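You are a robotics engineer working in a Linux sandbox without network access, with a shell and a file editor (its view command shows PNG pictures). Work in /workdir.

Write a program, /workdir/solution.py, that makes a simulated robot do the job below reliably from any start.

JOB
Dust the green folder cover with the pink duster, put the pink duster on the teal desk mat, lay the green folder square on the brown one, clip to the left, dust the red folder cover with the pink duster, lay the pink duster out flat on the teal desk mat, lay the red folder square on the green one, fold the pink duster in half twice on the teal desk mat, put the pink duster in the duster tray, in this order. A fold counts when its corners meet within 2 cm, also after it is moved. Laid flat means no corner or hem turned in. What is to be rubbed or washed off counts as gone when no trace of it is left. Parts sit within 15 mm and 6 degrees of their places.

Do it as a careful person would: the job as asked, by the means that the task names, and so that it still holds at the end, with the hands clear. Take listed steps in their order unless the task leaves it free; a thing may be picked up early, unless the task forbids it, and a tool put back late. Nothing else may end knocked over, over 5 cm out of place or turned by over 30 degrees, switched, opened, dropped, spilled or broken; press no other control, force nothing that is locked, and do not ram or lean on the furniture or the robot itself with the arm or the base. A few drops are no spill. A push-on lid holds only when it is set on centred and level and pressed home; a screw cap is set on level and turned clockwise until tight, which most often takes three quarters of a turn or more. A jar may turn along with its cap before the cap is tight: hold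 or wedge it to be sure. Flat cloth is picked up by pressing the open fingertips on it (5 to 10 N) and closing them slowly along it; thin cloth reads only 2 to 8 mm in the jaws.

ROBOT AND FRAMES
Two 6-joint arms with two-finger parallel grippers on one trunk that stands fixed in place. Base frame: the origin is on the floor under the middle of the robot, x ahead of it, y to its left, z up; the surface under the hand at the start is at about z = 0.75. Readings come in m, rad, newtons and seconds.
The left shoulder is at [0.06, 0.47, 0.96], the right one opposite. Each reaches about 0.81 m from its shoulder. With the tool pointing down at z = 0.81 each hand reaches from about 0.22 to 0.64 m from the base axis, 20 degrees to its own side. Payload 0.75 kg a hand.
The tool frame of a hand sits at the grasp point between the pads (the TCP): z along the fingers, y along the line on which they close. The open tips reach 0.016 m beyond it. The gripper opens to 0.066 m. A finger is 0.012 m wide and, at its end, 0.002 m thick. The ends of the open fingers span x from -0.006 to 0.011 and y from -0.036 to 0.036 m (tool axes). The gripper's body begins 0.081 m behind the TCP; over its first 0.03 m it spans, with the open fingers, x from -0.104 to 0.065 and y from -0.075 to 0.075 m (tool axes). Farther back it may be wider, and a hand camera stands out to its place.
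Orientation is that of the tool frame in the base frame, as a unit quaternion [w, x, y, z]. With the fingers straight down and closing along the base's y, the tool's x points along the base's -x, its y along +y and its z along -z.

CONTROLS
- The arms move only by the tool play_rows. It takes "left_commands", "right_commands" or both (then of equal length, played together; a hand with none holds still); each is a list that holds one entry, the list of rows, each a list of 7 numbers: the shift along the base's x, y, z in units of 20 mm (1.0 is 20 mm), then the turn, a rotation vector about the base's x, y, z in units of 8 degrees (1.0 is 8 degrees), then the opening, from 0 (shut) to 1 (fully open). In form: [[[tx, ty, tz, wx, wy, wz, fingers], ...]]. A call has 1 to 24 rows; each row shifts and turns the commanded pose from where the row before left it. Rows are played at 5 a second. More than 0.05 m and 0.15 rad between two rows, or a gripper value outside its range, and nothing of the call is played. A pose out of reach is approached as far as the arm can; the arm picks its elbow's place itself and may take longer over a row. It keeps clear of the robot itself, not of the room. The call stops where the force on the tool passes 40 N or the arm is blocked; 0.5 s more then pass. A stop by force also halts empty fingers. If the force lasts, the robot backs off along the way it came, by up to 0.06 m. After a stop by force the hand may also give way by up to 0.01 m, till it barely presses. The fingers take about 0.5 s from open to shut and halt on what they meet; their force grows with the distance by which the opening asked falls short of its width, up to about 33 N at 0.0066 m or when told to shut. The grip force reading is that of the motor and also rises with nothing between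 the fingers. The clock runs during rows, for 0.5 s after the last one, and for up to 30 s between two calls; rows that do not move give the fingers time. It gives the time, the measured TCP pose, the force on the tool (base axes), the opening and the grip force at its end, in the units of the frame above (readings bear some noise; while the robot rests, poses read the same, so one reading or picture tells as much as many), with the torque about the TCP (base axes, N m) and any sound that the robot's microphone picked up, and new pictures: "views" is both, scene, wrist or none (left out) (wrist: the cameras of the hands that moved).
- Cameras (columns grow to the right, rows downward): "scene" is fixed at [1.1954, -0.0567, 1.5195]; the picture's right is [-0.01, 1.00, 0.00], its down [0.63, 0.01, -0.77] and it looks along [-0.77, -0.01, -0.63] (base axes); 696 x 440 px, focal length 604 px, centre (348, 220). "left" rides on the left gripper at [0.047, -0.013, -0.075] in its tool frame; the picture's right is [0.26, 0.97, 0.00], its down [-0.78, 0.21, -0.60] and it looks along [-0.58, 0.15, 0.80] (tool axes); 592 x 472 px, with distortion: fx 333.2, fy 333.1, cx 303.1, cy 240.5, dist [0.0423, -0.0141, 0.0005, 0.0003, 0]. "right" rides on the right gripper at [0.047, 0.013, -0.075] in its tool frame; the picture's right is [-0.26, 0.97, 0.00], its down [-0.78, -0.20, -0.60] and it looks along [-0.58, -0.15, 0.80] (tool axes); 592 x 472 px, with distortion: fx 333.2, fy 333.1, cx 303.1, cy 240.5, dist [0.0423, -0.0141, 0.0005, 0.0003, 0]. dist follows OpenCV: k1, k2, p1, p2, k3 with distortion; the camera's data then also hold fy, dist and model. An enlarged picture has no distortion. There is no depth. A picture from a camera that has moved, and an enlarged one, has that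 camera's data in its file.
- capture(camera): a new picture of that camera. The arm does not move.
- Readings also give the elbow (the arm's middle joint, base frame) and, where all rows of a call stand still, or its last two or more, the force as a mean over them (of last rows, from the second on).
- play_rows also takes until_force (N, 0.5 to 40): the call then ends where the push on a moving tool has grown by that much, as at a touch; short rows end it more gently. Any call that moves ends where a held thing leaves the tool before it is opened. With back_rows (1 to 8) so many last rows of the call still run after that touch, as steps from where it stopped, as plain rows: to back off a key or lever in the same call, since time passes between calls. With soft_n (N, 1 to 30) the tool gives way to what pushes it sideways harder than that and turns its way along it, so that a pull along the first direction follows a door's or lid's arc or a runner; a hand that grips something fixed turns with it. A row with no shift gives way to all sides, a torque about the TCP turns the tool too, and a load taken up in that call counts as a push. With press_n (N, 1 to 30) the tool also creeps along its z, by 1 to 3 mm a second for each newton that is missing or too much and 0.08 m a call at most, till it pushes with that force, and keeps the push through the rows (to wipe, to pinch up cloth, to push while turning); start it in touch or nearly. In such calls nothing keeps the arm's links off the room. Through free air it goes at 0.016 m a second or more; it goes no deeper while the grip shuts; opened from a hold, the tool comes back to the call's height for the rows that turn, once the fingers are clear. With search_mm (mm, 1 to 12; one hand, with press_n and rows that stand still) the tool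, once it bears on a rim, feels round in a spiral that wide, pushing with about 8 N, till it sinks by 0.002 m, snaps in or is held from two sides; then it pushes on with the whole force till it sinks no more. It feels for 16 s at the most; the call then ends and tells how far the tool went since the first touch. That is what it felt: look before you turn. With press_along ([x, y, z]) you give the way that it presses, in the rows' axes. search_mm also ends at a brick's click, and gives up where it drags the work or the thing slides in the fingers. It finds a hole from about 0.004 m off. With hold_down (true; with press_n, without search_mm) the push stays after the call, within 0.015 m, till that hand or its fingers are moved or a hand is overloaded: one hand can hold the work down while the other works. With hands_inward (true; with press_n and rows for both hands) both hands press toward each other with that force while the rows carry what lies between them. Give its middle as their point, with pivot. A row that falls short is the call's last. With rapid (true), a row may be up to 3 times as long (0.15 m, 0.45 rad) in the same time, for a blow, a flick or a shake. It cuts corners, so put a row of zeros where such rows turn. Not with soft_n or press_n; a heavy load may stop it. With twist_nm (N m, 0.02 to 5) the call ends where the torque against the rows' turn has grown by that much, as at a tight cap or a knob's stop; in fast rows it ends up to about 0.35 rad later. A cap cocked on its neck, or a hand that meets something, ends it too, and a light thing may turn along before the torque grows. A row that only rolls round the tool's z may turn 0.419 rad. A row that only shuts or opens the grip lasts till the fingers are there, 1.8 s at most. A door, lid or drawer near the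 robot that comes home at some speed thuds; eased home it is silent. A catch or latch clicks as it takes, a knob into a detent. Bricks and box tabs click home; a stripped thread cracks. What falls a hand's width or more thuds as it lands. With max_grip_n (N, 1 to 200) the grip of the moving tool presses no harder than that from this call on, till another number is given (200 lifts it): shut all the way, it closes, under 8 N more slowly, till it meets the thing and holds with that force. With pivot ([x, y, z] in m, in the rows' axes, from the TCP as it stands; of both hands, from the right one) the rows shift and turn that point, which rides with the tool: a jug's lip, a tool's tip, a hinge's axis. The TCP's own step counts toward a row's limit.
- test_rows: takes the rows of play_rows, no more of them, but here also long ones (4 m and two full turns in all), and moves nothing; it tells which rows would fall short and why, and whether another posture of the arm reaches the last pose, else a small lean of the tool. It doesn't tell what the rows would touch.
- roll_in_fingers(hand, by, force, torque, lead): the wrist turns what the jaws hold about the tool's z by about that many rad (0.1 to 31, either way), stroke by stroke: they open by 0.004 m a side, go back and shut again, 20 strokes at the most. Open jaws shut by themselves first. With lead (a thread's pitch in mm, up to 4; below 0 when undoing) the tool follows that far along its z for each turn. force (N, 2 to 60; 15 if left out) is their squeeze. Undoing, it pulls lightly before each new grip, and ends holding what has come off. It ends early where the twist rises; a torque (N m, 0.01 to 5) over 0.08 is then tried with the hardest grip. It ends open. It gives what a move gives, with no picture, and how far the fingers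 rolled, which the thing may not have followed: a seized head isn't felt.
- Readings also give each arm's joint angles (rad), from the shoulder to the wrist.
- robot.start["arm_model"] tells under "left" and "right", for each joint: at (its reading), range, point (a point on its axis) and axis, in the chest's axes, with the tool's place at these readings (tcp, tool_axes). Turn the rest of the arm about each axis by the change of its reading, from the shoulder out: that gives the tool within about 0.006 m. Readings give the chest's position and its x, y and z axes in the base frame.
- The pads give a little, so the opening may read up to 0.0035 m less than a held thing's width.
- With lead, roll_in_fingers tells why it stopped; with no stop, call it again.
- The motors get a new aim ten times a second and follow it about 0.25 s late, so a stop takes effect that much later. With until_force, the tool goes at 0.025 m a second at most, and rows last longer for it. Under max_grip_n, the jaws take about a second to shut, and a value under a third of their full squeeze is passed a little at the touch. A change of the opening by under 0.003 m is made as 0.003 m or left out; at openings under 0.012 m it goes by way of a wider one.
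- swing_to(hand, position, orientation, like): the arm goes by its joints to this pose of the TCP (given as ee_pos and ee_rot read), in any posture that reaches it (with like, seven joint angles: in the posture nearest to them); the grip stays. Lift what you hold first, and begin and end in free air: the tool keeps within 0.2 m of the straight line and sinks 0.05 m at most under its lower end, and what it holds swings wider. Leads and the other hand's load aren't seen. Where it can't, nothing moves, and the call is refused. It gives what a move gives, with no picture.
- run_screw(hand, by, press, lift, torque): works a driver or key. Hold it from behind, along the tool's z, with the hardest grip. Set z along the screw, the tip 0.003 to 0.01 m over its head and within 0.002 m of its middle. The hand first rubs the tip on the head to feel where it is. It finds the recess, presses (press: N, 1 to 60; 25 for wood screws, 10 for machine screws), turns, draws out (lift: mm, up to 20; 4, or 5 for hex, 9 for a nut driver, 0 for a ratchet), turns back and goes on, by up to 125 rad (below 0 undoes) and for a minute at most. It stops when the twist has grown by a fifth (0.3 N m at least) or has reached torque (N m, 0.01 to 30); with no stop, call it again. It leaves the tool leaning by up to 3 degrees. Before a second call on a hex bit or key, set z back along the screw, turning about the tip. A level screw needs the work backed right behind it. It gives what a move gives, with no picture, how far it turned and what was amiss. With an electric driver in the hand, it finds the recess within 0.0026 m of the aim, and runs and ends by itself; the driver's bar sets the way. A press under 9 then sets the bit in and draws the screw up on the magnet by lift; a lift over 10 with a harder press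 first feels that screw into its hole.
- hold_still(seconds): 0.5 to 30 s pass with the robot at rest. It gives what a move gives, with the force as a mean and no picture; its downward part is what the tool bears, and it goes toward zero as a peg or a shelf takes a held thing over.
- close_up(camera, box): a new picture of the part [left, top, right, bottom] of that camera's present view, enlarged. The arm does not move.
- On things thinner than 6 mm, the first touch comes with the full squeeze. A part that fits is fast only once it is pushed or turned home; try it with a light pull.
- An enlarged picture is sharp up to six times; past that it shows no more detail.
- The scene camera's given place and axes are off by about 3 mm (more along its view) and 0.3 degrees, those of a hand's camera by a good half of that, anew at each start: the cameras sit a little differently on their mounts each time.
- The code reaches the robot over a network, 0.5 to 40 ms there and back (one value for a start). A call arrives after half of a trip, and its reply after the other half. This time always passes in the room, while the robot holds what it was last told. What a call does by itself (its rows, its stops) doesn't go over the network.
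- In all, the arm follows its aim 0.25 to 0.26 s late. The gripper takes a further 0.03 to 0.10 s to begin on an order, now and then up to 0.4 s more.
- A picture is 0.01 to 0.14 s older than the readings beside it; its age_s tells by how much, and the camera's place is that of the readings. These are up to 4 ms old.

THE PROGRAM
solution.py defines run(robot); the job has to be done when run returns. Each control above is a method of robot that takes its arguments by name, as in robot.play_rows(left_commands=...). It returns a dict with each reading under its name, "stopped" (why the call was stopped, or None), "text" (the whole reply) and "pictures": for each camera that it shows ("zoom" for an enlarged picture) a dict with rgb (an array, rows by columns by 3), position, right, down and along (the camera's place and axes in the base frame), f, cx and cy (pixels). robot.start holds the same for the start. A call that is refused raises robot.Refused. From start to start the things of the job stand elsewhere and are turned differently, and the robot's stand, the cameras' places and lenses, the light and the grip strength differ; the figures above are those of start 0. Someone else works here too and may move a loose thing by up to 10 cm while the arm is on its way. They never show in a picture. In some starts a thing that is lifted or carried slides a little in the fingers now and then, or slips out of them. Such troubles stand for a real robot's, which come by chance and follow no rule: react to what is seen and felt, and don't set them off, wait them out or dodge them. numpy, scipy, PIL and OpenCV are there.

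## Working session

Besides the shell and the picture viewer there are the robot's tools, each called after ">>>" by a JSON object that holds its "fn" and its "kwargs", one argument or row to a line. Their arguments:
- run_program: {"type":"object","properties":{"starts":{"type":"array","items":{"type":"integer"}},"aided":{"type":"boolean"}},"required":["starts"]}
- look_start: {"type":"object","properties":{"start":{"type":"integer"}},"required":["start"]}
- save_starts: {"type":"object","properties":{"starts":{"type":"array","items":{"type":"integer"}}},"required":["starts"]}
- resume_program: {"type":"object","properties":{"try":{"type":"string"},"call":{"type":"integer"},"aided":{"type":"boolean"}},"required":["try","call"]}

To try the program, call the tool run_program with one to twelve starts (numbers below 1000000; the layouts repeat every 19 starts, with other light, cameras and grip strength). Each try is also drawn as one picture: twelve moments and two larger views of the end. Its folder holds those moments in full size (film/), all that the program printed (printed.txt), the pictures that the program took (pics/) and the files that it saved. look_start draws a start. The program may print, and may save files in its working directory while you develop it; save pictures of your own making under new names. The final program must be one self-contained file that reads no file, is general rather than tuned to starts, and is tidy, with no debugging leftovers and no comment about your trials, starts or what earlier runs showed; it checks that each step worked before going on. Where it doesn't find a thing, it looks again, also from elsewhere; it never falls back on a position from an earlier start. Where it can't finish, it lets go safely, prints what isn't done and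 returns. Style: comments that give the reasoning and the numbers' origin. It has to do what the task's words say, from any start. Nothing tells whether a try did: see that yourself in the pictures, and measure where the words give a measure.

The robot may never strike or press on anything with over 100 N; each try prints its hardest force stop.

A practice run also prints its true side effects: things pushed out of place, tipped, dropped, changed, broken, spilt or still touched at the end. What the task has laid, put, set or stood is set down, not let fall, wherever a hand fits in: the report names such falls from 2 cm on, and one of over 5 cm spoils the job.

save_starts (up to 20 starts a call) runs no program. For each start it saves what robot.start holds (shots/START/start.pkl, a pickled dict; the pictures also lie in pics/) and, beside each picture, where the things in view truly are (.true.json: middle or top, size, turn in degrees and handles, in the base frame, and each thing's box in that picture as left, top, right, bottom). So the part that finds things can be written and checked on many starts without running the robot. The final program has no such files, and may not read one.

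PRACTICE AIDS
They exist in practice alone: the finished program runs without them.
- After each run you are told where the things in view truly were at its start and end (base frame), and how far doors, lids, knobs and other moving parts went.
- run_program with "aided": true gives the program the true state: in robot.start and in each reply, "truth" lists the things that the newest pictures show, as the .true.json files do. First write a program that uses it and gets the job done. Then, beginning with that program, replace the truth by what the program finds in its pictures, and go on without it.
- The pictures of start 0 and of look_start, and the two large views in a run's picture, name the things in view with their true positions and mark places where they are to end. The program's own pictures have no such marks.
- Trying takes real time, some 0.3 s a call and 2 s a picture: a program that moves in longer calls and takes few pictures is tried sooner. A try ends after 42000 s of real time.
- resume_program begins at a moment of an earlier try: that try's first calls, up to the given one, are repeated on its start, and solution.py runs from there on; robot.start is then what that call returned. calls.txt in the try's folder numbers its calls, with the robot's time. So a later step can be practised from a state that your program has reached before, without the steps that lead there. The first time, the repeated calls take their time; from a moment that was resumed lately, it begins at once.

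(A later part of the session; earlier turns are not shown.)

```bash
cd /workdir; cat dev/m_see.py dev/m_dbg.py
```

```text
# ----------------------------------------------------------------------------- seeing

# Sizes (length along x, width along y) and heights of the things of the job, in m.
TABLE_TOP, MAT_TOP, CLOTH_TOP = 0.750, 0.754, 0.759
MAT_SIZE, FOLDER_SIZE, TRAY_SIZE = (0.33, 0.37), (0.365, 0.233), (0.29, 0.225)
FOLDER_THICKNESS, TAB, TRAY_TOP = 0.014, 0.011, 0.785
MAT_COLOUR = vec(69, 117, 111)          # in neutral light
DESK = (0.12, 0.90, -0.90, 0.55)        # the part of the desk that is searched: x and y ranges


class Pose:
    """Where a flat thing lies: its middle, at the height of its top, and its turn about z."""

    def __init__(self, x, y, z, yaw):
        self.middle, self.yaw = vec(x, y, z), yaw
        self.axes = turn(Z, yaw)
        self.ahead, self.left = self.axes[:, 0], self.axes[:, 1]

    def at(self, ahead, left, up=0.0):
        return self.middle + self.axes @ vec(ahead, left, up)

    def local(self, point):
        return (point - self.middle) @ self.axes

    def moved(self, x, y, yaw=0.0, z=0.0):
        return Pose(*(self.middle + vec(x, y, z)), self.yaw + yaw)


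class View:
    """A picture with its camera; tells where points of the base frame lie in it."""

    def __init__(self, picture, gain=1.0, hand=None):
        self.hand = hand
        self.rgb = np.float32(picture["rgb"] * np.asarray(gain))
        self.position = np.array(picture["position"], float)
        self.axes = np.array([picture["right"], picture["down"], picture["along"]], float)
        self.focal = vec(picture["f"], picture.get("fy", picture["f"]))
        self.centre = vec(picture["cx"], picture["cy"])
        self.dist = np.array(picture.get("dist", np.zeros(5)), float)

    def corrected(self, rotation=np.eye(3), about=np.zeros(3), shift=np.zeros(3)):
        """The same picture from a camera turned about a point and shifted."""
        view = copy.copy(self)
        view.position = about + rotation @ (self.position - about) + shift
        view.axes = self.axes @ rotation.T
        return view

    def pixels(self, points):
        local = (np.asarray(points) - self.position) @ self.axes.T
        flat = local[..., :2] / np.maximum(local[..., 2:], 1e-3)
        square = np.minimum((flat**2).sum(-1, keepdims=True), 2.5)
        # The tangential terms shift a point by under half a pixel and are left out.
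        return flat * (1 + self.dist[0] * square + self.dist[1] * square**2) * self.focal + self.centre - 0.5

    def sample(self, image, points):
        """Values of a picture-sized array at the points; NaN outside the picture."""
        uv = self.pixels(points)
        return ndimage.map_coordinates(image, [uv[..., 1], uv[..., 0]], order=1, cval=np.nan, output=np.float32)

    def box(self, points, margin=6):
        uv = self.pixels(points)
        size = self.rgb.shape[1::-1]
        low = np.clip(uv.min(0) - margin, 0, np.subtract(size, 40))
        high = np.clip(uv.max(0) + margin, low + 40, size)
        return [int(v) for v in (*low, *high)]


def ramp(value, low, high):
    return np.clip((value - low) / (high - low), 0, 1)


def likeness(view, colour):
    """How much each pixel has the colour, 0 to 1. Ratios of channels stand up to exposure and shade;
    the limits lie midway between the ratios of the things that have to be told apart."""
    r, g, b = np.moveaxis(cv2.GaussianBlur(view.rgb, (0, 0), 0.8) + 8, -1, 0)
    green_red, green_blue = np.log(g / r), np.log(g / b)
    if colour == "teal":
        return ramp(green_red, 0.13, 0.36) * ramp(green_blue, 0.42, 0.28)
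    if colour == "green":
        return ramp(green_red, 0.20, 0.45) * ramp(green_blue, 0.22, 0.34)
    if colour == "red":
        return ramp(-green_red, 0.55, 0.75) * ramp(green_blue, 0.45, 0.30) * ramp(r, 45, 70)
    if colour == "brown":
        return ramp(-green_red, 0.14, 0.24) * ramp(-green_red, 0.75, 0.60) * ramp(green_blue, 0.22, 0.34) * ramp(r, 70, 95)
    pale = ramp(np.minimum(r, b), 72, 108) * ramp(green_red, 0.30, 0.15) * ramp(green_blue, 0.34, 0.22)
    return pale * ramp(-green_red, 0.05, 0.11) * ramp(green_blue, 0.10, 0.04) if colour == "pink" else pale


def colour_gain(view, mat):
    """Factors for red, green and blue that take out a camera's cast, from the rim of the mat."""
    rim = mat.middle + (MAT_OUTLINE[0] - 0.008 * MAT_OUTLINE[1]) @ mat.axes.T
    rim = rim[view.sample(likeness(view, "teal"), rim) > 0.8]
    if len(rim) < 10:
        return 1.0
    return MAT_COLOUR / [np.median(view.sample(view.rgb[..., channel], rim)) for channel in range(3)]


class Plan:
    """A level grid in the base frame, to look at a picture from above."""

    def __init__(self, pose, x0, x1, y0, y1, cell):
        self.cell = cell
        ahead, left = np.meshgrid(np.arange(x0, x1, cell), np.arange(y0, y1, cell), indexing="ij")
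        self.local = np.stack([ahead, left, np.zeros_like(left)], -1)
        self.points = pose.middle + self.local @ pose.axes.T

    @classmethod
    def of_desk(cls, height, cell=0.004):
        return cls(Pose(0, 0, height, 0), *DESK, cell)


def largest_patch(mask):
    labels, count = ndimage.label(mask)
    return labels == 1 + np.bincount(labels.ravel())[1:].argmax() if count else mask


def outline(corners, spacing=0.008):
    """Points along a counter-clockwise polygon, with their outward normals."""
    corners = np.array([(*corner, 0.0) for corner in corners])
    points, normals = [], []
    for a, b in zip(corners, np.roll(corners, -1, 0)):
        count = max(1, int(np.linalg.norm(b - a) / spacing))
        points += [a + (b - a) * (i + 0.5) / count for i in range(count)]
        normals += [np.cross(unit(b - a), Z)] * count
    return np.array(points), np.array(normals)


def rectangle(length, width):
    return [(length / 2, -width / 2), (length / 2, width / 2), (-length / 2, width / 2), (-length / 2, -width / 2)]


MAT_OUTLINE = outline(rectangle(*MAT_SIZE))
TRAY_OUTLINE = outline(rectangle(*TRAY_SIZE))
FOLDER_OUTLINE = outline(rectangle(*FOLDER_SIZE)[:3] + [
    (-FOLDER_SIZE[0] / 2, -FOLDER_SIZE[1] / 2 - TAB), (-0.008, -FOLDER_SIZE[1] / 2 - TAB), (0.002, -FOLDER_SIZE[1] / 2)])


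def silhouette(view, pose, shape, thickness, stretch=(0, 0)):
    """A thing's outline in the base frame; on sides that face the camera it runs along the thing's foot."""
    points, normals = pose.middle + shape[0] * (1 + vec(*stretch, 0)) @ pose.axes.T, shape[1] @ pose.axes.T
    return points - thickness * Z * (((view.position - points) * normals).sum(1, keepdims=True) > 0), normals


def edge_contrast(view, image, pose, shape, gap, thickness):
    """Mean of inside less outside along a thing's silhouette; it peaks at the thing's true pose."""
    points, normals = silhouette(view, pose, shape, thickness)
    offsets = gap * vec(0.2, 0.6, 1.0)[:, None, None] * normals
    values = view.sample(image, np.array([points - offsets, points + offsets]))
    return np.nan_to_num(values[0] - values[1]).mean()


def climb(score, start, steps, gaps):
    """Maximise score(parameters, gap) by pattern search; the steps shrink with the gap."""
    best = np.array(start, float)
    for gap in gaps:
        value = score(best, gap)
        for scale in (0.6, 0.3, 0.12):
            for _ in range(25):
                moves = np.diag(steps) * gap * scale
                trials = np.r_[best + moves, best - moves]
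                values = np.array([score(trial, gap) for trial in trials])
                # Moving along all rising axes at once gets along ridges that no single axis follows.
                slope = values[:len(best)] - values[len(best):]
                joint = best + slope / (np.abs(slope).max() + 1e-12) @ moves
                trials, values = np.r_[trials, [joint]], np.r_[values, score(joint, gap)]
                if values.max() <= value + 1e-6:
                    break
                best, value = trials[values.argmax()], values.max()
    return best, value


def fit_pose(view, image, guess, shape, thickness, gaps=(0.016, 0.008, 0.004)):
    def score(change, gap):
        return edge_contrast(view, image, guess.moved(*change), shape, gap, thickness)

    change, value = climb(score, np.zeros(3), (1, 1, 6), gaps)
    return guess.moved(*change), value


def search_pose(view, image, height, size, shape, thickness, turns=range(-45, 46, 3)):
    """Try the thing's outline all over the desk, then refine the best places."""
    plan = Plan.of_desk(height - thickness / 2)
    seen = view.sample(image, plan.points)
    known, seen = np.isfinite(seen).astype(np.float32), np.nan_to_num(seen)
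    found = []
    for yaw in np.radians(turns):
        window = Plan(Pose(0, 0, 0, -yaw), -0.24, 0.2401, -0.24, 0.2401, plan.cell).points
        outside = np.maximum(np.abs(window[..., 0]) - size[0] / 2, np.abs(window[..., 1]) - size[1] / 2)
        kernel = np.where(np.abs(outside) < 0.018, -np.sign(outside), 0).astype(np.float32)
        match = cv2.filter2D(seen - 0.5 * known, -1, kernel, borderType=cv2.BORDER_CONSTANT)
        found.append((match.max(), Pose(*plan.points.reshape(-1, 3)[match.argmax(), :2], height, yaw)))
    found.sort(key=lambda entry: -entry[0])
    return max((fit_pose(view, image, pose, shape, thickness) for _, pose in found[:3]), key=lambda entry: entry[1])


# The open fingers as the right hand's camera sees them (pixels); the left hand's are their mirror image.
FINGERS = ([(0, 285), (190, 192), (205, 225), (155, 472), (0, 472)], [(405, 128), (606, 135), (606, 472), (580, 472), (405, 170)])


def without_fingers(image, side):
    if side is None:
        return image
    mask = np.zeros(image.shape, np.uint8)
    for finger in map(np.array, FINGERS):
        cv2.fillPoly(mask, [(finger if side == RIGHT else (606, 0) + finger * (-1, 1)).astype(np.int32)], 1)
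    return np.where(cv2.dilate(mask, np.ones((25, 25), np.uint8)), np.nan, image)


def find_edges(image, view, points, normals, reach):
    """For each outline point, the pixel along its normal where the image falls off most steeply."""
    uv = view.pixels(points)
    along = view.pixels(points + 0.001 * np.cross(Z, normals)) - uv
    across = along[:, ::-1] * (1, -1) / (np.linalg.norm(along, axis=1, keepdims=True) + 1e-12)
    across *= np.sign((across * (view.pixels(points + 0.001 * normals) - uv)).sum(1, keepdims=True))
    steps = np.arange(-reach - 3, reach + 4.0)
    line = uv[:, None] + steps[None, :, None] * across[:, None]
    profile = ndimage.map_coordinates(image, [line[..., 1], line[..., 0]], order=1, cval=np.nan)
    fall = np.nan_to_num(sum(profile[:, i:i - 6] - profile[:, 6 - i:len(steps) - i] for i in range(3))) / 3
    steps = steps[3:-3]
    best = (fall - 0.002 * np.abs(steps)).argmax(1)
    found = (fall[np.arange(len(best)), best] > 0.45) & ((points - view.position) @ view.axes[2] > 0.03)
    weight = np.where(np.abs(steps - steps[best][:, None]) <= 2, np.maximum(fall - 0.3, 0), 0)
    offset = (weight * steps).sum(1) / (weight.sum(1) + 1e-9)
    return found, (uv + offset[:, None] * across)[found], across[found]


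def fit_edges(model, image, doubt, reaches):
    """Parameters that bring an outline onto the edges in a picture, and which of its points then lie on one.
    model(parameters) gives the view, the points and their normals; doubt is how far each parameter may be
    from zero, and settles what the edges leave open. The edges are sought within ever fewer pixels."""
    change = np.zeros(len(doubt))
    for reach in reaches:
        found, edges, across = find_edges(image, *model(change), reach)

        def misfit(change):
            view, points, _ = model(change)
            return np.r_[((view.pixels(points[found]) - edges) * across).sum(1) / 2, change / doubt]

        fit = optimize.least_squares(misfit, change, loss="soft_l1" if reach > 6 else "cauchy", x_scale=doubt)
        change = fit.x
    found[found] = np.abs(fit.fun[:-len(doubt)]) < 0.75
    return change, found


def fit_camera(view, image, mat, about, doubt):
    """Turn about a point and shift of a camera that make it see the mat where that is,
    and the number of outline points that agree."""
    def model(change):
        return view.corrected(turn(change[3:], 1), about, change[:3]), *silhouette(view, mat, MAT_OUTLINE, MAT_TOP - TABLE_TOP)

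    change, found = fit_edges(model, image, np.repeat(doubt, 3), (45, 30, 16, 8, 5, 4))
    return turn(change[3:], 1), change[:3], found.sum()


def refine_pose(view, image, pose, shape, thickness, tilt_doubt):
    """The pose from the edges alone, and the share of the outline that is seen. The size may be off by
    the percent that the camera's place makes of it, and the camera may be tilted by about tilt_doubt."""
    def model(change):
        tilted = view.corrected(turn(vec(*change[5:], 0), 1), view.position)
        return tilted, *silhouette(view, pose.moved(*change[:3]), shape, thickness, change[3:5])

    change, found = fit_edges(model, image, vec(0.03, 0.03, 0.1, 0.006, 0.006, tilt_doubt, tilt_doubt), (20, 12, 7, 4))
    return pose.moved(*change[:3]), found.mean()


def lit_face(view, image, pose, size):
    """The likeness of a thing without its shaded sides, which have two thirds of its top's brightness."""
    brightness = cv2.GaussianBlur(view.rgb, (0, 0), 0.8).max(-1)
    inside = Plan(pose, -0.4 * size[0], 0.4 * size[0], -0.4 * size[1], 0.4 * size[1], 0.01).points
    seen = view.sample(brightness, inside)[view.sample(image, inside) > 0.5]
    share = brightness / (np.median(seen) if len(seen) else 128)
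    return image * ramp(share, 0.66, 0.86) * ramp(share, 1.45, 1.25)


def find_hem(view, image, point, outward, reach, thickness):
    """How far outward of the point the cloth ends, along 16 mm of its edge, and how clearly (0 to 1).
    The point is at the height of the cloth's top; an edge that faces the camera shows its foot."""
    point = point - thickness * Z * ((view.position - point) @ outward > 0)
    steps = np.arange(-reach - 0.004, reach + 0.004, 0.0005)
    grid = point + steps[:, None, None] * outward + np.linspace(-0.008, 0.008, 9)[:, None] * np.cross(Z, outward)
    fall = np.nan_to_num(np.correlate(view.sample(image, grid).mean(1), np.repeat([1, -1], 8) / 8))
    best = fall.argmax()
    return steps[best + 8] - 0.00025, fall[best]


def find_corner(view, image, guess, first, second, thickness=0.006, reach=0.03):
    """The corner of the cloth whose edges face those two ways, or None if it is not near the guess."""
    corner, clarity = guess, []
    for outward, other, inset, within in ((first, second, reach + 0.005, reach), (second, first, 0.014, reach),
                                          (first, second, 0.014, 0.010), (second, first, 0.012, 0.006)):
        offset, fall = find_hem(view, image, corner - inset * other, outward, within, thickness)
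        corner = corner + offset * outward
        clarity.append(fall)
    return corner if min(clarity[2:]) > 0.35 else None


import time, pickle, sys, traceback
from collections import namedtuple
Goal=namedtuple('Goal','hand tip')
np.set_printoptions(precision=4,suppress=True,linewidth=200)
LOG=[]; G={}
def note(*a):
    with open('trace.txt','a') as f: print(*[str(x).replace(', ',' ') for x in a],file=f)
def mm(v): return np.round(np.asarray(v)*1000).astype(int).tolist()
def aided(): return 'truth' in G['job'].desk.robot.start
def trace(h,l,options):
    s=h.side
    f=sys._getframe(2)
    while f.f_code.co_name in('to','by','play','steer','travel','go','rub_along'): f=f.f_back
    extra=(l['stopped'] or '')[:90]+' '.join(x.replace('approached as far as the arm can','')[:140] for x in l['text'].split('\n') if 'reach' in x or 'sound' in x or 'heard' in x)
    q=l[s+'_joint angles']
    note(f"{sys._getframe(1).f_code.co_name=='settle' and 'SWING ' or ''}{f.f_code.co_name[:10]}:{f.f_lineno} t={l['time_s']:.1f} {s[0]} {mm(h.tip)} e={mm(h.tip-h.aim)} ln={np.degrees(np.arccos(np.clip(-h.rot[2,2],-1,1))):.0f} F={np.round(h.force).astype(int).tolist()} w={h.width*1000:.1f} g={l[s+'_grasp_force']:.0f} {'q4=%.1f'%q[4] if abs(q[4])>1.7 else ''} {extra}")
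def keep(tag,view,things):
    """saves a view with the truth, for offline tests"""
    n=G['n']=G.get('n',0)+1; v=copy.copy(view); name=f'v{n:03d}_{tag.split()[0]}_{view.hand or "scene"}'
    cv2.imwrite(name+'.png',np.clip(view.rgb[...,::-1],0,255).astype('u1')); v.rgb=None
    pickle.dump(dict(view=v.__dict__,truth=things,mat=G['job'].desk.mat and G['job'].desk.mat.__dict__,hands={h.side:(h.tip,h.rot,h.width) for h in G['job'].hands}),open(name+'.pkl','wb'))
def truth_now(tag,at=None,half=.22):
    j=G['job']; at=at or j.desk.mat; save=tag.split()[0] in('laid','carried','lowered','strip','dragged','fold2','wall','end','slid','raised','square')
    if not(aided() or save): return {}
    r=j.desk.robot.close_up(camera='scene',box=j.desk.whole.box([at.at(u,v,w) for u in(-half,half) for v in(-half,half) for w in(0,.06)]))
    G['things']=T={t['name']:t for t in r.get('truth',[]) if 'centre' in t}
    if save: keep(tag,View(r['pictures']['zoom'],j.desk.gain),T)
    if 'own_corners' in T.get('pink duster',{}): G['o']=np.array(T['pink duster']['own_corners'])
    if 'teal desk mat' in T and j.desk.mat is not None and at is j.desk.mat and 'bias' not in G: G['bias']=(j.desk.mat.middle-T['teal desk mat']['centre'])*[1,1,0]; note('# bias',mm(G['bias']))
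    return T
def show_cloth(tag,T):
    if 'own_corners' in T.get('pink duster',{}):
        o=G['o']; t=T['pink duster']; g=max(np.linalg.norm((a-b)[:2]) for a in o for b in o)
        note('##',tag,mm(o),t['lies_open'],t['top_z'],f'gap={g*1000:.0f}' if g<.1 else '')
def log(tag,bites=(),at=None,wrist=False,cloth=False):
    j=G['job']
    for b in bites: note('# off',tag,b.hand.side,mm(b.hand.tip-b.tip),'w',round(b.hand.width*1000,1))
    if tag in('down','low','lifted','shut') and len(bites)>1: return
    T=truth_now(tag,at)
    for h in ([b.hand for b in bites] or [h for h in j.hands if h.holding] if wrist is True else wrist or []): keep(tag,h.view(),T)
    if at is None or cloth: show_cloth(tag,T)
    if at is not None and T:
        note('##',tag,*[f"{n[:5] if 'folder' in n else 'tray'}{mm(t['centre'])}{t['yaw']+90:.0f}/{t['tilt']}" for n,t in T.items() if 'yaw' in t and (n.endswith('folder') or 'duster tray' in n) and np.linalg.norm(np.array(t['centre'])[:2]-at.middle[:2])<.15])
def note_corners(tag,corners,which,fresh=True):
    if fresh:
        T=truth_now(tag); show_cloth(tag.split()[0],T)
        if tag in('wrist','bottom'):
            for h in G['job'].hands: keep(tag,h.view(),T)
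    if 'o' in G: note('# err',tag,*[None if c is None else mm((c-G['o'][k]-G.get('bias',0))[:2]) for c,k in zip(corners,which)])
    else: note('# at',tag,*[None if c is None else mm(c[:2]) for c in corners])
def note_find(desk,how,colour,pose,share):
    note('## find',how,colour,mm(pose.middle),round(np.degrees(pose.yaw),1),round(share,2))
def inspect(j,hand,corner,across):
    T=truth_now('inspect',Pose(*corner,0)); show_cloth('released',T); ahead=np.cross(across,Z); T['packet']=corner,across
    play(hand.path().to(at_height(corner-.03*ahead+.02*across,.87),pointing(azimuth(ahead)),JAW),views='wrist'); keep('inspectA',hand.view(),T)
def note_dust(dusty,before,after):
    note('# dust total med',round(np.nanmedian(dusty-after),3),'hidden',np.isnan(dusty-after).sum(),'low',[(i//6,i%6,int((dusty-after)[i]*1000)) for i in np.flatnonzero(dusty-after<.05).tolist()][:14],
         'changed',[(i//6,i%6,int((before-after)[i]*1000)) for i in np.flatnonzero(before-after>.012).tolist()][:14])
def choose(steps,duster,folders): return steps
KEYS={(444,249):0,(444,271):1,(463,272):2,(436,216):3,(386,151):4,(399,188):5,(411,171):6,(458,252):7,(439,227):8,(451,164):9,(385,102):10,(504,257):11,(481,257):12,(499,256):13,(402,167):14,(439,226):15,(424,273):16,(491,262):17,(459,271):18}
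def layout(robot):
    g=[t for t in robot.start['truth'] if t['name']=='green folder' and 'centre' in t][0]['centre']
    return min(KEYS.items(),key=lambda e:np.hypot(e[0][0]-g[0]*1000,e[0][1]-g[1]*1000))[1]
```

```bash
cd /workdir; sed -n 1,440p dev/m_job.py
```

```text
# ----------------------------------------------------------------------------- the desk

DUSTER_LENGTH, DUSTER_WIDTH = 0.270, 0.297      # along and across its stripes
SHAPES = {"teal": (MAT_SIZE, MAT_OUTLINE, 0.004), "pale": (TRAY_SIZE, TRAY_OUTLINE, 0.035)}
NAMES = {"teal": "desk mat", "pale": "tray"}
# The cover, which ends 22 mm short of the spine, as 10 by 6 patches of about 35 mm.
PATCHES = np.array([(u, v) for u in np.linspace(-0.164, 0.164, 10) for v in np.linspace(-0.093, 0.0775, 6)])


def level(v):
    return unit(v * vec(1, 1, 0))


def azimuth(v):
    return np.degrees(np.arctan2(v[1], v[0]))


def at_height(point, z):
    return vec(point[0], point[1], z)


def park(*hands):
    """Take empty hands up and back over the robot's stand, where they hide nothing from the scene camera."""
    paths = [hand.path() for hand in hands]
    for path in paths:
        path.to(at_height(path.tip, max(path.tip[2], 0.90)))
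        path.to(vec(np.clip(path.tip[0] - 0.08, 0.24, 0.40), (path.tip[1] + path.hand.park[1]) / 2, 1.0))
        path.to(path.hand.park, path.hand.park_rot, JAW)
    play(*paths)
    for hand in hands:
        hand.settle()


def locate(view, colour, height, near=None, tilt_doubt=1e-4):
    """Pose of a rigid thing in one picture and the share of its outline that is seen.
    It is sought at the place given, or else all over the desk."""
    size, shape, thickness = SHAPES.get(colour, (FOLDER_SIZE, FOLDER_OUTLINE, FOLDER_THICKNESS))
    image = without_fingers(likeness(view, colour), view.hand)
    if near is None:
        pose, _ = search_pose(view, image, height, size, shape, thickness)
    else:
        pose, _ = fit_pose(view, image, Pose(*near.middle[:2], height, near.yaw), shape, thickness)
    if colour != "teal":
        image, thickness = lit_face(view, image, pose, size), 0.0
    pose, share = refine_pose(view, image, pose, shape, thickness, tilt_doubt)
    # Beyond the arms' reach there are other things of like colours.
    return pose, share * (pose.middle[0] < 0.70)


class Desk:
    """Finds the things of the job, with the scene camera and from the hands."""

    def __init__(self, robot, left, right):
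        self.robot, self.left, self.right = robot, left, right
        self.gain, self.whole, self.mat = 1.0, View(robot.start["pictures"]["scene"]), None

    def look(self):
        return View(self.robot.capture(camera="scene")["pictures"]["scene"], self.gain)

    def look_at(self, pose, half=0.22):
        box = self.whole.box([pose.at(u, v) for u in (-half, half) for v in (-half, half)])
        return View(self.robot.close_up(camera="scene", box=box)["pictures"]["zoom"], self.gain)

    def from_scene(self, colour, height, near):
        pose, share = (near, 0.0) if near is None else locate(self.look_at(near), colour, height, near)
        if share < 0.75:
            found, _ = locate(self.look(), colour, height)
            pose, share = max(locate(self.look_at(found), colour, height, found), (pose, share), key=lambda entry: entry[1])
        return pose, share

    def from_hand(self, colour, height, near):
        """From this far behind and above, a folder lies clear of the fingers in the hand's picture. The hand's
        turn is some degrees off there, which the mat's outline in the same picture puts right."""
        hand, side = (self.left, 1) if near.middle[1] > 0.05 else (self.right, -1)
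        play(hand.path().to(vec(max(near.middle[0] - 0.22, 0.16), near.middle[1] - side * 0.09, 1.13), pointing(0, 5), JAW), views="wrist")
        view, tcp = hand.view(), hand.tcp
        park(hand)
        if self.mat and colour != "teal":
            rotation, shift, support = fit_camera(view, without_fingers(likeness(view, "teal"), hand.side), self.mat, tcp, (0.004, 0.06))
            view = view.corrected(rotation, tcp, shift) if support >= 20 else view
        return max((locate(view, colour, height, guess, 0.006) for guess in (near, None)), key=lambda entry: entry[1])

    def find(self, colour, height, near=None):
        """The pose of the thing of that colour whose top is at that height. Where the scene camera does not
        show it well, a free hand looks: first where the thing is expected, then all along the desk."""
        looks = [(self.from_scene, near, 0.6)]
        if not (self.left.holding or self.right.holding):
            places = [near] * (near is not None) + [Pose(0.47, y, height, 0) for y in (0.25, -0.12, -0.5)]
            looks += [(self.from_hand, place, 0.5) for place in places]
        for look, place, enough in looks + [(self.from_scene, near, 0.45)]:
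            pose, share = look(colour, height, place)
            note_find(self, look.__name__, colour, pose, share) #D
            if share > enough:
                return pose
        raise Failed(f"the {NAMES.get(colour, colour + ' folder')} was not found")

    def find_mat(self):
        first = self.mat is None
        self.mat = self.find("teal", MAT_TOP, self.mat)
        if first:
            self.gain = colour_gain(self.look_at(self.mat), self.mat)

    def has_moved(self, colour, pose):
        """Whether a thing, which a hand may now partly hide, has left the pose."""
        now, share = locate(self.look_at(pose), colour, pose.middle[2], pose)
        note("# moved?", colour, mm(now.middle - pose.middle), round(share, 2)) #D
        return share < 0.2 or np.linalg.norm(now.middle - pose.middle) > 0.008

    def follow(self, colour, pose):
        """The pose of a thing that is now partly covered: the one given, unless it is clearly seen elsewhere."""
        if self.has_moved(colour, pose):
            now, share = self.from_scene(colour, pose.middle[2], pose)
            note_find(self, "follow", colour, now, share) #D
            if share > 0.33 and 0.012 < np.linalg.norm(now.middle - pose.middle) < 0.13:
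                return now
        return pose

    def spine_offset(self, colour, pose):
        """How far a covered folder's spine shows to the left of where it was."""
        view = self.look_at(pose)
        image = likeness(view, colour)
        found = [find_hem(view, image, pose.at(u, FOLDER_SIZE[1] / 2), pose.left, 0.04, FOLDER_THICKNESS) for u in (-0.12, 0, 0.12)]
        offsets = [offset for offset, clarity in found if clarity > 0.35]
        return np.median(offsets) if len(offsets) > 1 else 0.0

    def greyness(self, colour, cover):
        """For each patch of a cover, its weakest colour channel over its strongest; NaN where it is hidden.
        Dust adds 0.1 to 0.2, and the camera's grain up to 0.01."""
        view = self.look_at(cover)
        keep("cover", view, dict(cover=cover.__dict__)) #D
        spots = Plan(Pose(0, 0, 0, 0), -0.010, 0.0101, -0.010, 0.0101, 0.002).points.reshape(-1, 3)
        points = cover.middle + (np.c_[PATCHES, np.zeros(len(PATCHES))][:, None] + spots) @ cover.axes.T
        colours = np.array([np.median(view.sample(view.rgb[..., channel], points), axis=1) for channel in range(3)])
        seen = np.median(view.sample(likeness(view, colour), points), axis=1) > 0.3
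        return np.where(seen, colours.min(0) / (colours.max(0) + 1e-6), np.nan)

    def duster_outline(self):
        """Corners of the duster's silhouette: near left, near right, far right, far left.
        Also the share of the area between them that the cloth fills."""
        mat = self.mat
        view = self.look_at(mat, 0.30)
        image, plan = likeness(view, "pale"), Plan(mat.moved(0, 0, z=CLOTH_TOP - MAT_TOP), -0.3, 0.3, -0.32, 0.32, 0.002)
        labels, count = ndimage.label(ndimage.binary_opening(view.sample(image, plan.points) > 0.5, iterations=2))
        on_mat = (np.abs(plan.local[..., :2]) < vec(*MAT_SIZE) / 2).all(-1)
        weight = np.bincount(labels.ravel(), (np.nan_to_num(view.sample(likeness(view, "pink"), plan.points)) + on_mat).ravel())
        if not count or weight[1:].max() < 800:
            raise Failed("the duster is not on the mat")
        points = plan.points[labels == 1 + weight[1:].argmax()]
        angle = np.radians((cv2.minAreaRect(np.float32(points[:, :2]))[2] + 45) % 90 - 45)
        ahead, left = turn(Z, angle).T[:2]
        corners = []
        for u, v in ((-1, 1), (-1, -1), (1, -1), (1, 1)):
            rough = points[(points @ (u * ahead + v * left)).argmax()]
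            fine = find_corner(view, image, rough, u * ahead, v * left, reach=0.015)
            corners.append(rough if fine is None else fine)
        corners = np.array(corners)
        return corners, len(points) * plan.cell**2 / (cv2.contourArea(np.float32(corners[:, :2])) + 1e-6)

    def strip_corner(self, guess, first, second):
        """A corner of the silhouette of the duster folded once, which is two layers high."""
        view = self.look_at(Pose(*guess, 0), 0.10)
        return find_corner(view, likeness(view, "pale"), at_height(guess, MAT_TOP + 0.012), first, second, 0.011)


def shortfall(corners):
    """By how much the shortest side or diagonal falls short of that of the duster lying flat."""
    diagonal = np.hypot(DUSTER_LENGTH, DUSTER_WIDTH)
    flat = {(0, 1): DUSTER_WIDTH, (2, 3): DUSTER_WIDTH, (1, 2): DUSTER_LENGTH, (0, 3): DUSTER_LENGTH, (0, 2): diagonal, (1, 3): diagonal}
    return max(length - np.linalg.norm(corners[a] - corners[b]) for (a, b), length in flat.items())


# ----------------------------------------------------------------------------- the duster

INSET = 0.020                   # the corners are held this far in from the side hems
SPAN = DUSTER_WIDTH - 2 * INSET
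BITE = 0.023                    # how much of a single hem goes into the jaws
GRIP_FORCE = 28
PRE = -0.014
D2, E2, LEAN2, FOLLOW2, TURN2, PRESS2 = 0.036, 0.065, 16, 1.8, 22, 7
D4, E4, LEAN4, FOLLOW4, PRESS4, DRAG_Z = 0.042, 0.065, 16, 1.4, 6, 0.83
AIM2 = -0.003, 0.002


class Bite:
    """A pinch at an edge of the duster: one finger stands on the mat outside the edge, the other on the
    cloth. Closing turns the edge up between the jaws, which then hold it by its faces."""

    def __init__(self, hand, edge, inward, yaw, depth, gap, lean):
        self.hand, self.inward, self.opening, self.landed = hand, inward, depth + gap, None
        half_rise = self.opening / 2 * np.sin(np.radians(lean))
        self.tip = at_height(edge + inward * (depth - self.opening / 2), MAT_TOP + half_rise + 0.001)
        rot = pointing(yaw, lean, azimuth(inward))
        # Any further lean that the reach needs is about the closing line, so that both tips stay down.
        self.rot = hand.within_reach(self.tip + 0.02 * Z, rot, rot[:, 1], 0.013)
        if self.rot[2, 2] > -0.68:
            self.rot = hand.within_reach(self.tip, hand.within_reach(self.tip, rot, margin=-0.01), rot[:, 1], 0.01)


def hover(bites):
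    play(*[b.hand.path().to(b.tip + vec(-0.02, 0, 0.19), b.rot, JAW).to(b.tip + 0.11 * Z, b.rot, step=0.025) for b in bites], views="wrist")


def pinch(bites, press, follow=0.0):
    """Carry out the bites and lift a little. follow is how far the hand is sent inward as it closes, in half
    openings: a little over 1, as the arm gives, keeps the inner finger still, so that it drags no layer along."""
    play(*[b.hand.path().to(b.tip + 0.05 * Z, b.rot, b.opening, step=0.025) for b in bites])
    log("low", bites, wrist=True) #D
    steer(*[(b.hand, b.tip + 0.022 * Z, b.rot) for b in bites])
    steer(*[(b.hand, b.tip + 0.003 * Z, b.rot) for b in bites], step=0.008)
    for bite in bites:
        bite.landed = bite.hand.tip
    log("down", bites) #D
    paths = [b.hand.path().to(rows=4).by(b.inward * follow * b.opening / 2, grip=0, rows=4).to(rows=3) for b in bites]
    play(*paths, press_n=press, press_along=[0, 0, -1], max_grip_n=GRIP_FORCE)
    log("shut", bites) #D
    for bite in bites:
        # The push has left the aim about 8 mm under the tips, wherever it was before.
        bite.hand.aim = at_height(bite.hand.aim, bite.hand.tip[2] - 0.008)
    play(*[b.hand.path().to(b.hand.tip + 0.045 * Z + 0.012 * b.inward, step=0.015) for b in bites], views="wrist")
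    log("lifted", bites) #D


def let_go(hands, outward, opening):
    """Open so that the inner finger stays put and the turned-up edge falls flat, then rise."""
    for hand in hands:
        hand.holding = False
    play(*[hand.path().by(outward * opening / 2, grip=opening, rows=4).by(0.09 * Z, step=0.025) for hand in hands])


def put_back(bites):
    steer(*[(b.hand, at_height(b.hand.tip - 0.012 * b.inward, b.tip[2] + 0.010), b.rot) for b in bites])
    let_go([b.hand for b in bites], -bites[0].inward, bites[0].opening)
    park(*[b.hand for b in bites])


class Duster:
    """Everything that is done with the duster."""

    def __init__(self, desk):
        self.desk = desk
        self.left, self.right = self.hands = desk.left, desk.right
        self.held = {}          # for each hand on the hem, its orientation with the hem along y
        self.dusty = {}         # for each cover, its greyness before it was wiped
        self.packet = None      # the corner where the folded duster's hems meet, and the way from there to its fold

    def calibrate(self, hand):
        """Correct the hand's readings by where its camera sees the mat's outline."""
        view = hand.view()
        doubt = (0.002, 0.015) if hand.calibrated else (0.004, 0.06)
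        image = without_fingers(likeness(view, "teal"), hand.side)
        rotation, shift, support = fit_camera(view, image, self.desk.mat, hand.tcp, doubt)
        note("# cal", hand.side, support, mm(shift), np.degrees(Rotation.from_matrix(rotation).as_rotvec()).round(1)) #D
        if support >= 25:
            hand.correct(rotation, shift)
            if not hand.calibrated:
                hand.calibrated, hand.gain = True, colour_gain(hand.view(), self.desk.mat)

    def corner_bites(self, corners, depth, lean):
        left = level(corners[0] - corners[1])
        ahead = np.cross(left, Z)
        return [Bite(hand, corner - side * INSET * left, ahead, azimuth(ahead) - side * 90, depth, 0.009, lean)
                for hand, corner, side in zip(self.hands, corners, (1, -1))]

    def corners_from_hands(self, guesses, reach):
        """The left and right near corners of the cloth on the mat, each as the hand over it sees it."""
        left = level(guesses[0] - guesses[1])
        views = [hand.view() for hand in self.hands]
        return [find_corner(view, likeness(view, "pale"), guess, -np.cross(left, Z), side * left, reach=reach)
                for view, guess, side in zip(views, guesses, (1, -1))]

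    def take_near_corners(self):
        """Take the duster by its two near corners, one in each hand. Where it lies folded once, the hands
        lean less, so that the outer fingers pass over the lower layer and take the top one alone."""
        for attempt in range(6):
            self.desk.find_mat()
            corners, _ = self.desk.duster_outline()
            note_corners("scene", corners, range(4)) #D
            doubled = max(np.linalg.norm(corners[:2] - corners[:1:-1], axis=1)) < 0.7 * DUSTER_LENGTH
            lean = 5 - attempt % 3 * 2 if doubled else 9
            hover(self.corner_bites(corners, BITE, lean))
            if self.desk.has_moved("teal", self.desk.mat) and attempt < 2:
                park(*self.hands)
                continue
            for hand in self.hands:
                self.calibrate(hand)
            seen = self.corners_from_hands(corners, 0.02)
            note_corners("wrist", seen, (0, 1)) #D
            if attempt < 2 and all(corner is None for corner in seen):
                park(*self.hands)
                continue
            near_left, near_right = (old if new is None else new for old, new in zip(corners, seen))
            near_left = near_left + doubled * PRE * level(near_left - near_right)
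            bites = self.corner_bites([near_left, near_right], BITE + 0.002 * (attempt % 3), lean)
            pinch(bites, 6 + attempt / 2)
            if all(EMPTY < hand.width < (0.0036 if doubled else JAW) for hand in self.hands):
                for bite in bites:
                    bite.hand.holding = True
                    self.held[bite.hand] = turn(Z, -np.radians(azimuth(bite.inward))) @ bite.rot
                return
            put_back(bites)
        raise Failed("the duster's corners could not be picked up")

    def hem_ends(self, hem):
        """The hands' places for the held hem to lie taut across that pose."""
        return [(hand, hem.at(0, side * (SPAN / 2 + 0.002), 0.003), hem.axes @ self.held[hand])
                for hand, side in zip(self.hands, (1, -1))]

    def lay_down(self):
        """The free hem lands first; the hands come back and down on an arc that keeps the cloth taut and
        drags it by 2 cm, so that no hem stays turned under."""
        mat = self.desk.mat
        ends, ahead, length = self.hem_ends(Pose(*mat.at(-0.145 + BITE, 0), mat.yaw)), mat.ahead, DUSTER_LENGTH - BITE
        travel(ends, [ahead * (length + 0.032) + Z * (length + 0.05)], 0.04)
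        arc = [(1.0, 1.0), (0.46, 0.69), (0.18, 0.37), (0.04, 0.145)]
        travel(ends, [ahead * (length + 0.032) + Z * (length + 0.025)] + [ahead * (out * length + 0.012) + Z * up * length for out, up in arc])
        steer(*[(hand, tip + 0.008 * Z, rot) for hand, tip, rot in ends])
        let_go(self.hands, -ahead, BITE + 0.009)
        park(*self.hands)

    def lay_by_corner(self, hand):
        """Lay down the duster that hangs from one hand only: drawn along the mat's diagonal, it opens out."""
        mat, side = self.desk.mat, 1 if hand is self.left else -1
        end, rot = mat.at(-0.145 + BITE, side * SPAN / 2), mat.axes @ self.held[hand]
        inward = level(mat.at(DUSTER_LENGTH, -side * DUSTER_WIDTH) - mat.middle)
        travel([(hand, end, rot)], [inward * out + Z * up for out, up in ((0.22, 0.38), (0.22, 0.32), (0.08, 0.20), (0.01, 0.08), (0.0, 0.03))], 0.03)
        steer((hand, end + 0.011 * Z, rot))
        let_go([hand], -mat.ahead, BITE + 0.009)
        park(hand)

    def set_down(self):
        """Lay the duster on the mat, by as many corners as are still in the fingers."""
        for hand in self.hands:
            hand.holding &= hand.width > EMPTY
        holders = [hand for hand in self.hands if hand.holding]
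        if holders:
            play(*[hand.path().to(at_height(hand.aim, max(hand.aim[2], 0.95)), step=0.03) for hand in self.hands])
        if len(holders) == 2:
            self.lay_down()
        elif holders:
            park(*[hand for hand in self.hands if not hand.holding])
            self.lay_by_corner(*holders)

    def lies_flat(self):
        corners, filled = self.desk.duster_outline()
        note_corners(f"laid short={shortfall(corners) * 1000:.0f} filled={filled:.2f}", corners, range(4)) #D
        # The least that can turn in, a corner's tip, shortens a diagonal by 19 mm.
        return shortfall(corners) < 0.014 and filled > 0.95

    def lay_flat(self):
        for _ in range(4):
            if not self.left.holding:
                self.take_near_corners()
            self.lay_down()
            if self.lies_flat():
                return
        raise Failed("the duster does not lie flat")

    # -- dusting

    # The fingertip keeps to this part of a cover, where the folder is supported and cannot tip.
    # The cloth under it cleans about 4 cm to each side, given some 7 cm of rubbing.
    WIPE_LOW, WIPE_HIGH = vec(-0.154, -0.081), vec(0.154, 0.077)

    def whole_cover(self):
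        """Strokes over all of a cover: lanes, then round the rim, with a scrub at each corner."""
        (near, right), (far, left) = self.WIPE_LOW, self.WIPE_HIGH
        lanes = [[(near, v), (far, v)][::(-1) ** (i + 1)] for i, v in enumerate(np.linspace(left, right, 7))]
        rim = [vec(near, right), vec(far, right), vec(far, left), vec(near, left), vec(near, right)]
        return lanes + [self.scrub(corner) for corner in rim]

    def scrub(self, spot):
        """Twice round a small square that holds the spot."""
        middle = np.clip(spot, self.WIPE_LOW + 0.02, self.WIPE_HIGH - 0.02)
        out = 0.02 * np.sign(middle)
        return [middle + out * signs for signs in [(1, 1), (-1, 1), (1, -1)] * 2 + [(1, 1)]]

    def hold_aside(self):
        """Hang the duster over the robot's stand, where it hides nothing from the scene camera."""
        travel([(hand, hand.aim, hand.aim_rot) for hand in self.hands], [0.10 * Z], 0.03)
        travel(self.hem_ends(Pose(0.38, 0, 1.12, 0)), [0 * Z, vec(-0.20, 0, 0.04)], 0.04)

    def rub_along(self, tips, step=MAX_SHIFT):
        """The left hand goes through these places. The right one keeps its corner, so that the duster can be
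        spread again, and trails behind it, leaning away, with the hem as slack as its reach allows."""
        paths = [hand.path() for hand in self.hands]
        for tip in tips:
            home = at_height(SHOULDER[RIGHT] - tip, 0)
            trailing = tip + np.clip(np.linalg.norm(home) - 0.785, 0.212, 0.245) * unit(home) + 0.07 * Z
            trailing[0] = max(trailing[0], 0.24)
            in_step((paths[0], tip, pointing(-90)), (paths[1], trailing, pointing(90, 35, 60)), step=step)
        play(*paths)

    def rub(self, cover, strokes, force, has_moved):
        """Carry out the strokes while the cover stays put; returns those that remain.
        The arm gives 1 mm for each newton, and its true height is some millimetres off, differently from
        place to place. So the push that is read after each stroke corrects the heights around its end.
        The joints' friction holds the hand up while it goes down or outward, and down while it comes back;
        it reads as 3, 1.5 and -4 N."""
        self.rub_along([cover.at(-0.10, 0.03, 0.26), cover.at(-0.10, 0.03, 0.20), cover.at(0, 0.03, 0.06), cover.at(0.03, 0.03, 0.025)], 0.04)
        if has_moved():
            return strokes
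        here, corrections = vec(0.05, 0.03), []
        self.rub_along([cover.at(*here, -0.002)], 0.012)
        touch = np.clip(0.0009 * (self.left.force[2] - 3 - force), -0.006, 0.012)

        def height(spot):
            return touch + np.clip(sum(change * np.exp(-((spot - at)**2).sum() / 0.2**2) for at, change in corrections), -0.009, 0.006)

        for index, stroke in enumerate(strokes):
            for _ in range(3):
                tips = []
                for there in np.array(stroke):
                    way = cover.at(*there) - cover.at(*here)
                    outward = level(cover.at(*here) - SHOULDER[LEFT]) @ way / (np.linalg.norm(way) + 1e-9)
                    tips += [cover.at(*spot, height(spot) - 0.002 * outward) for spot in (here, there)]
                    here = there
                self.rub_along(tips)
                push = self.left.force[2] + 1.25 - 2.75 * outward
                note("# push", index, round(push, 1), round(height(here) * 1000, 1)) #D
                corrections.append((here, np.clip(0.0005 * (push - force), -0.003, 0.003)))
                if push > 1.5:
                    break
            if has_moved():
                return strokes[index:]
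        return []

    def wipe(self, colour, cover, strokes, force):
        """Carry out the strokes, wherever the cover is moved to meanwhile; returns where it then lies."""
        watchful = True
        for _ in range(5):
            strokes = self.rub(cover, strokes, force, lambda: watchful and self.desk.has_moved(colour, cover))
            self.hold_aside()
            was, cover = cover, self.desk.find(colour, cover.middle[2], cover)
            log("wiped", at=cover) #D
            if not strokes:
                return cover
            # A false alarm comes of the arms hiding the cover from the camera, and would come again.
            watchful = np.linalg.norm(cover.middle - was.middle) > 0.005
```

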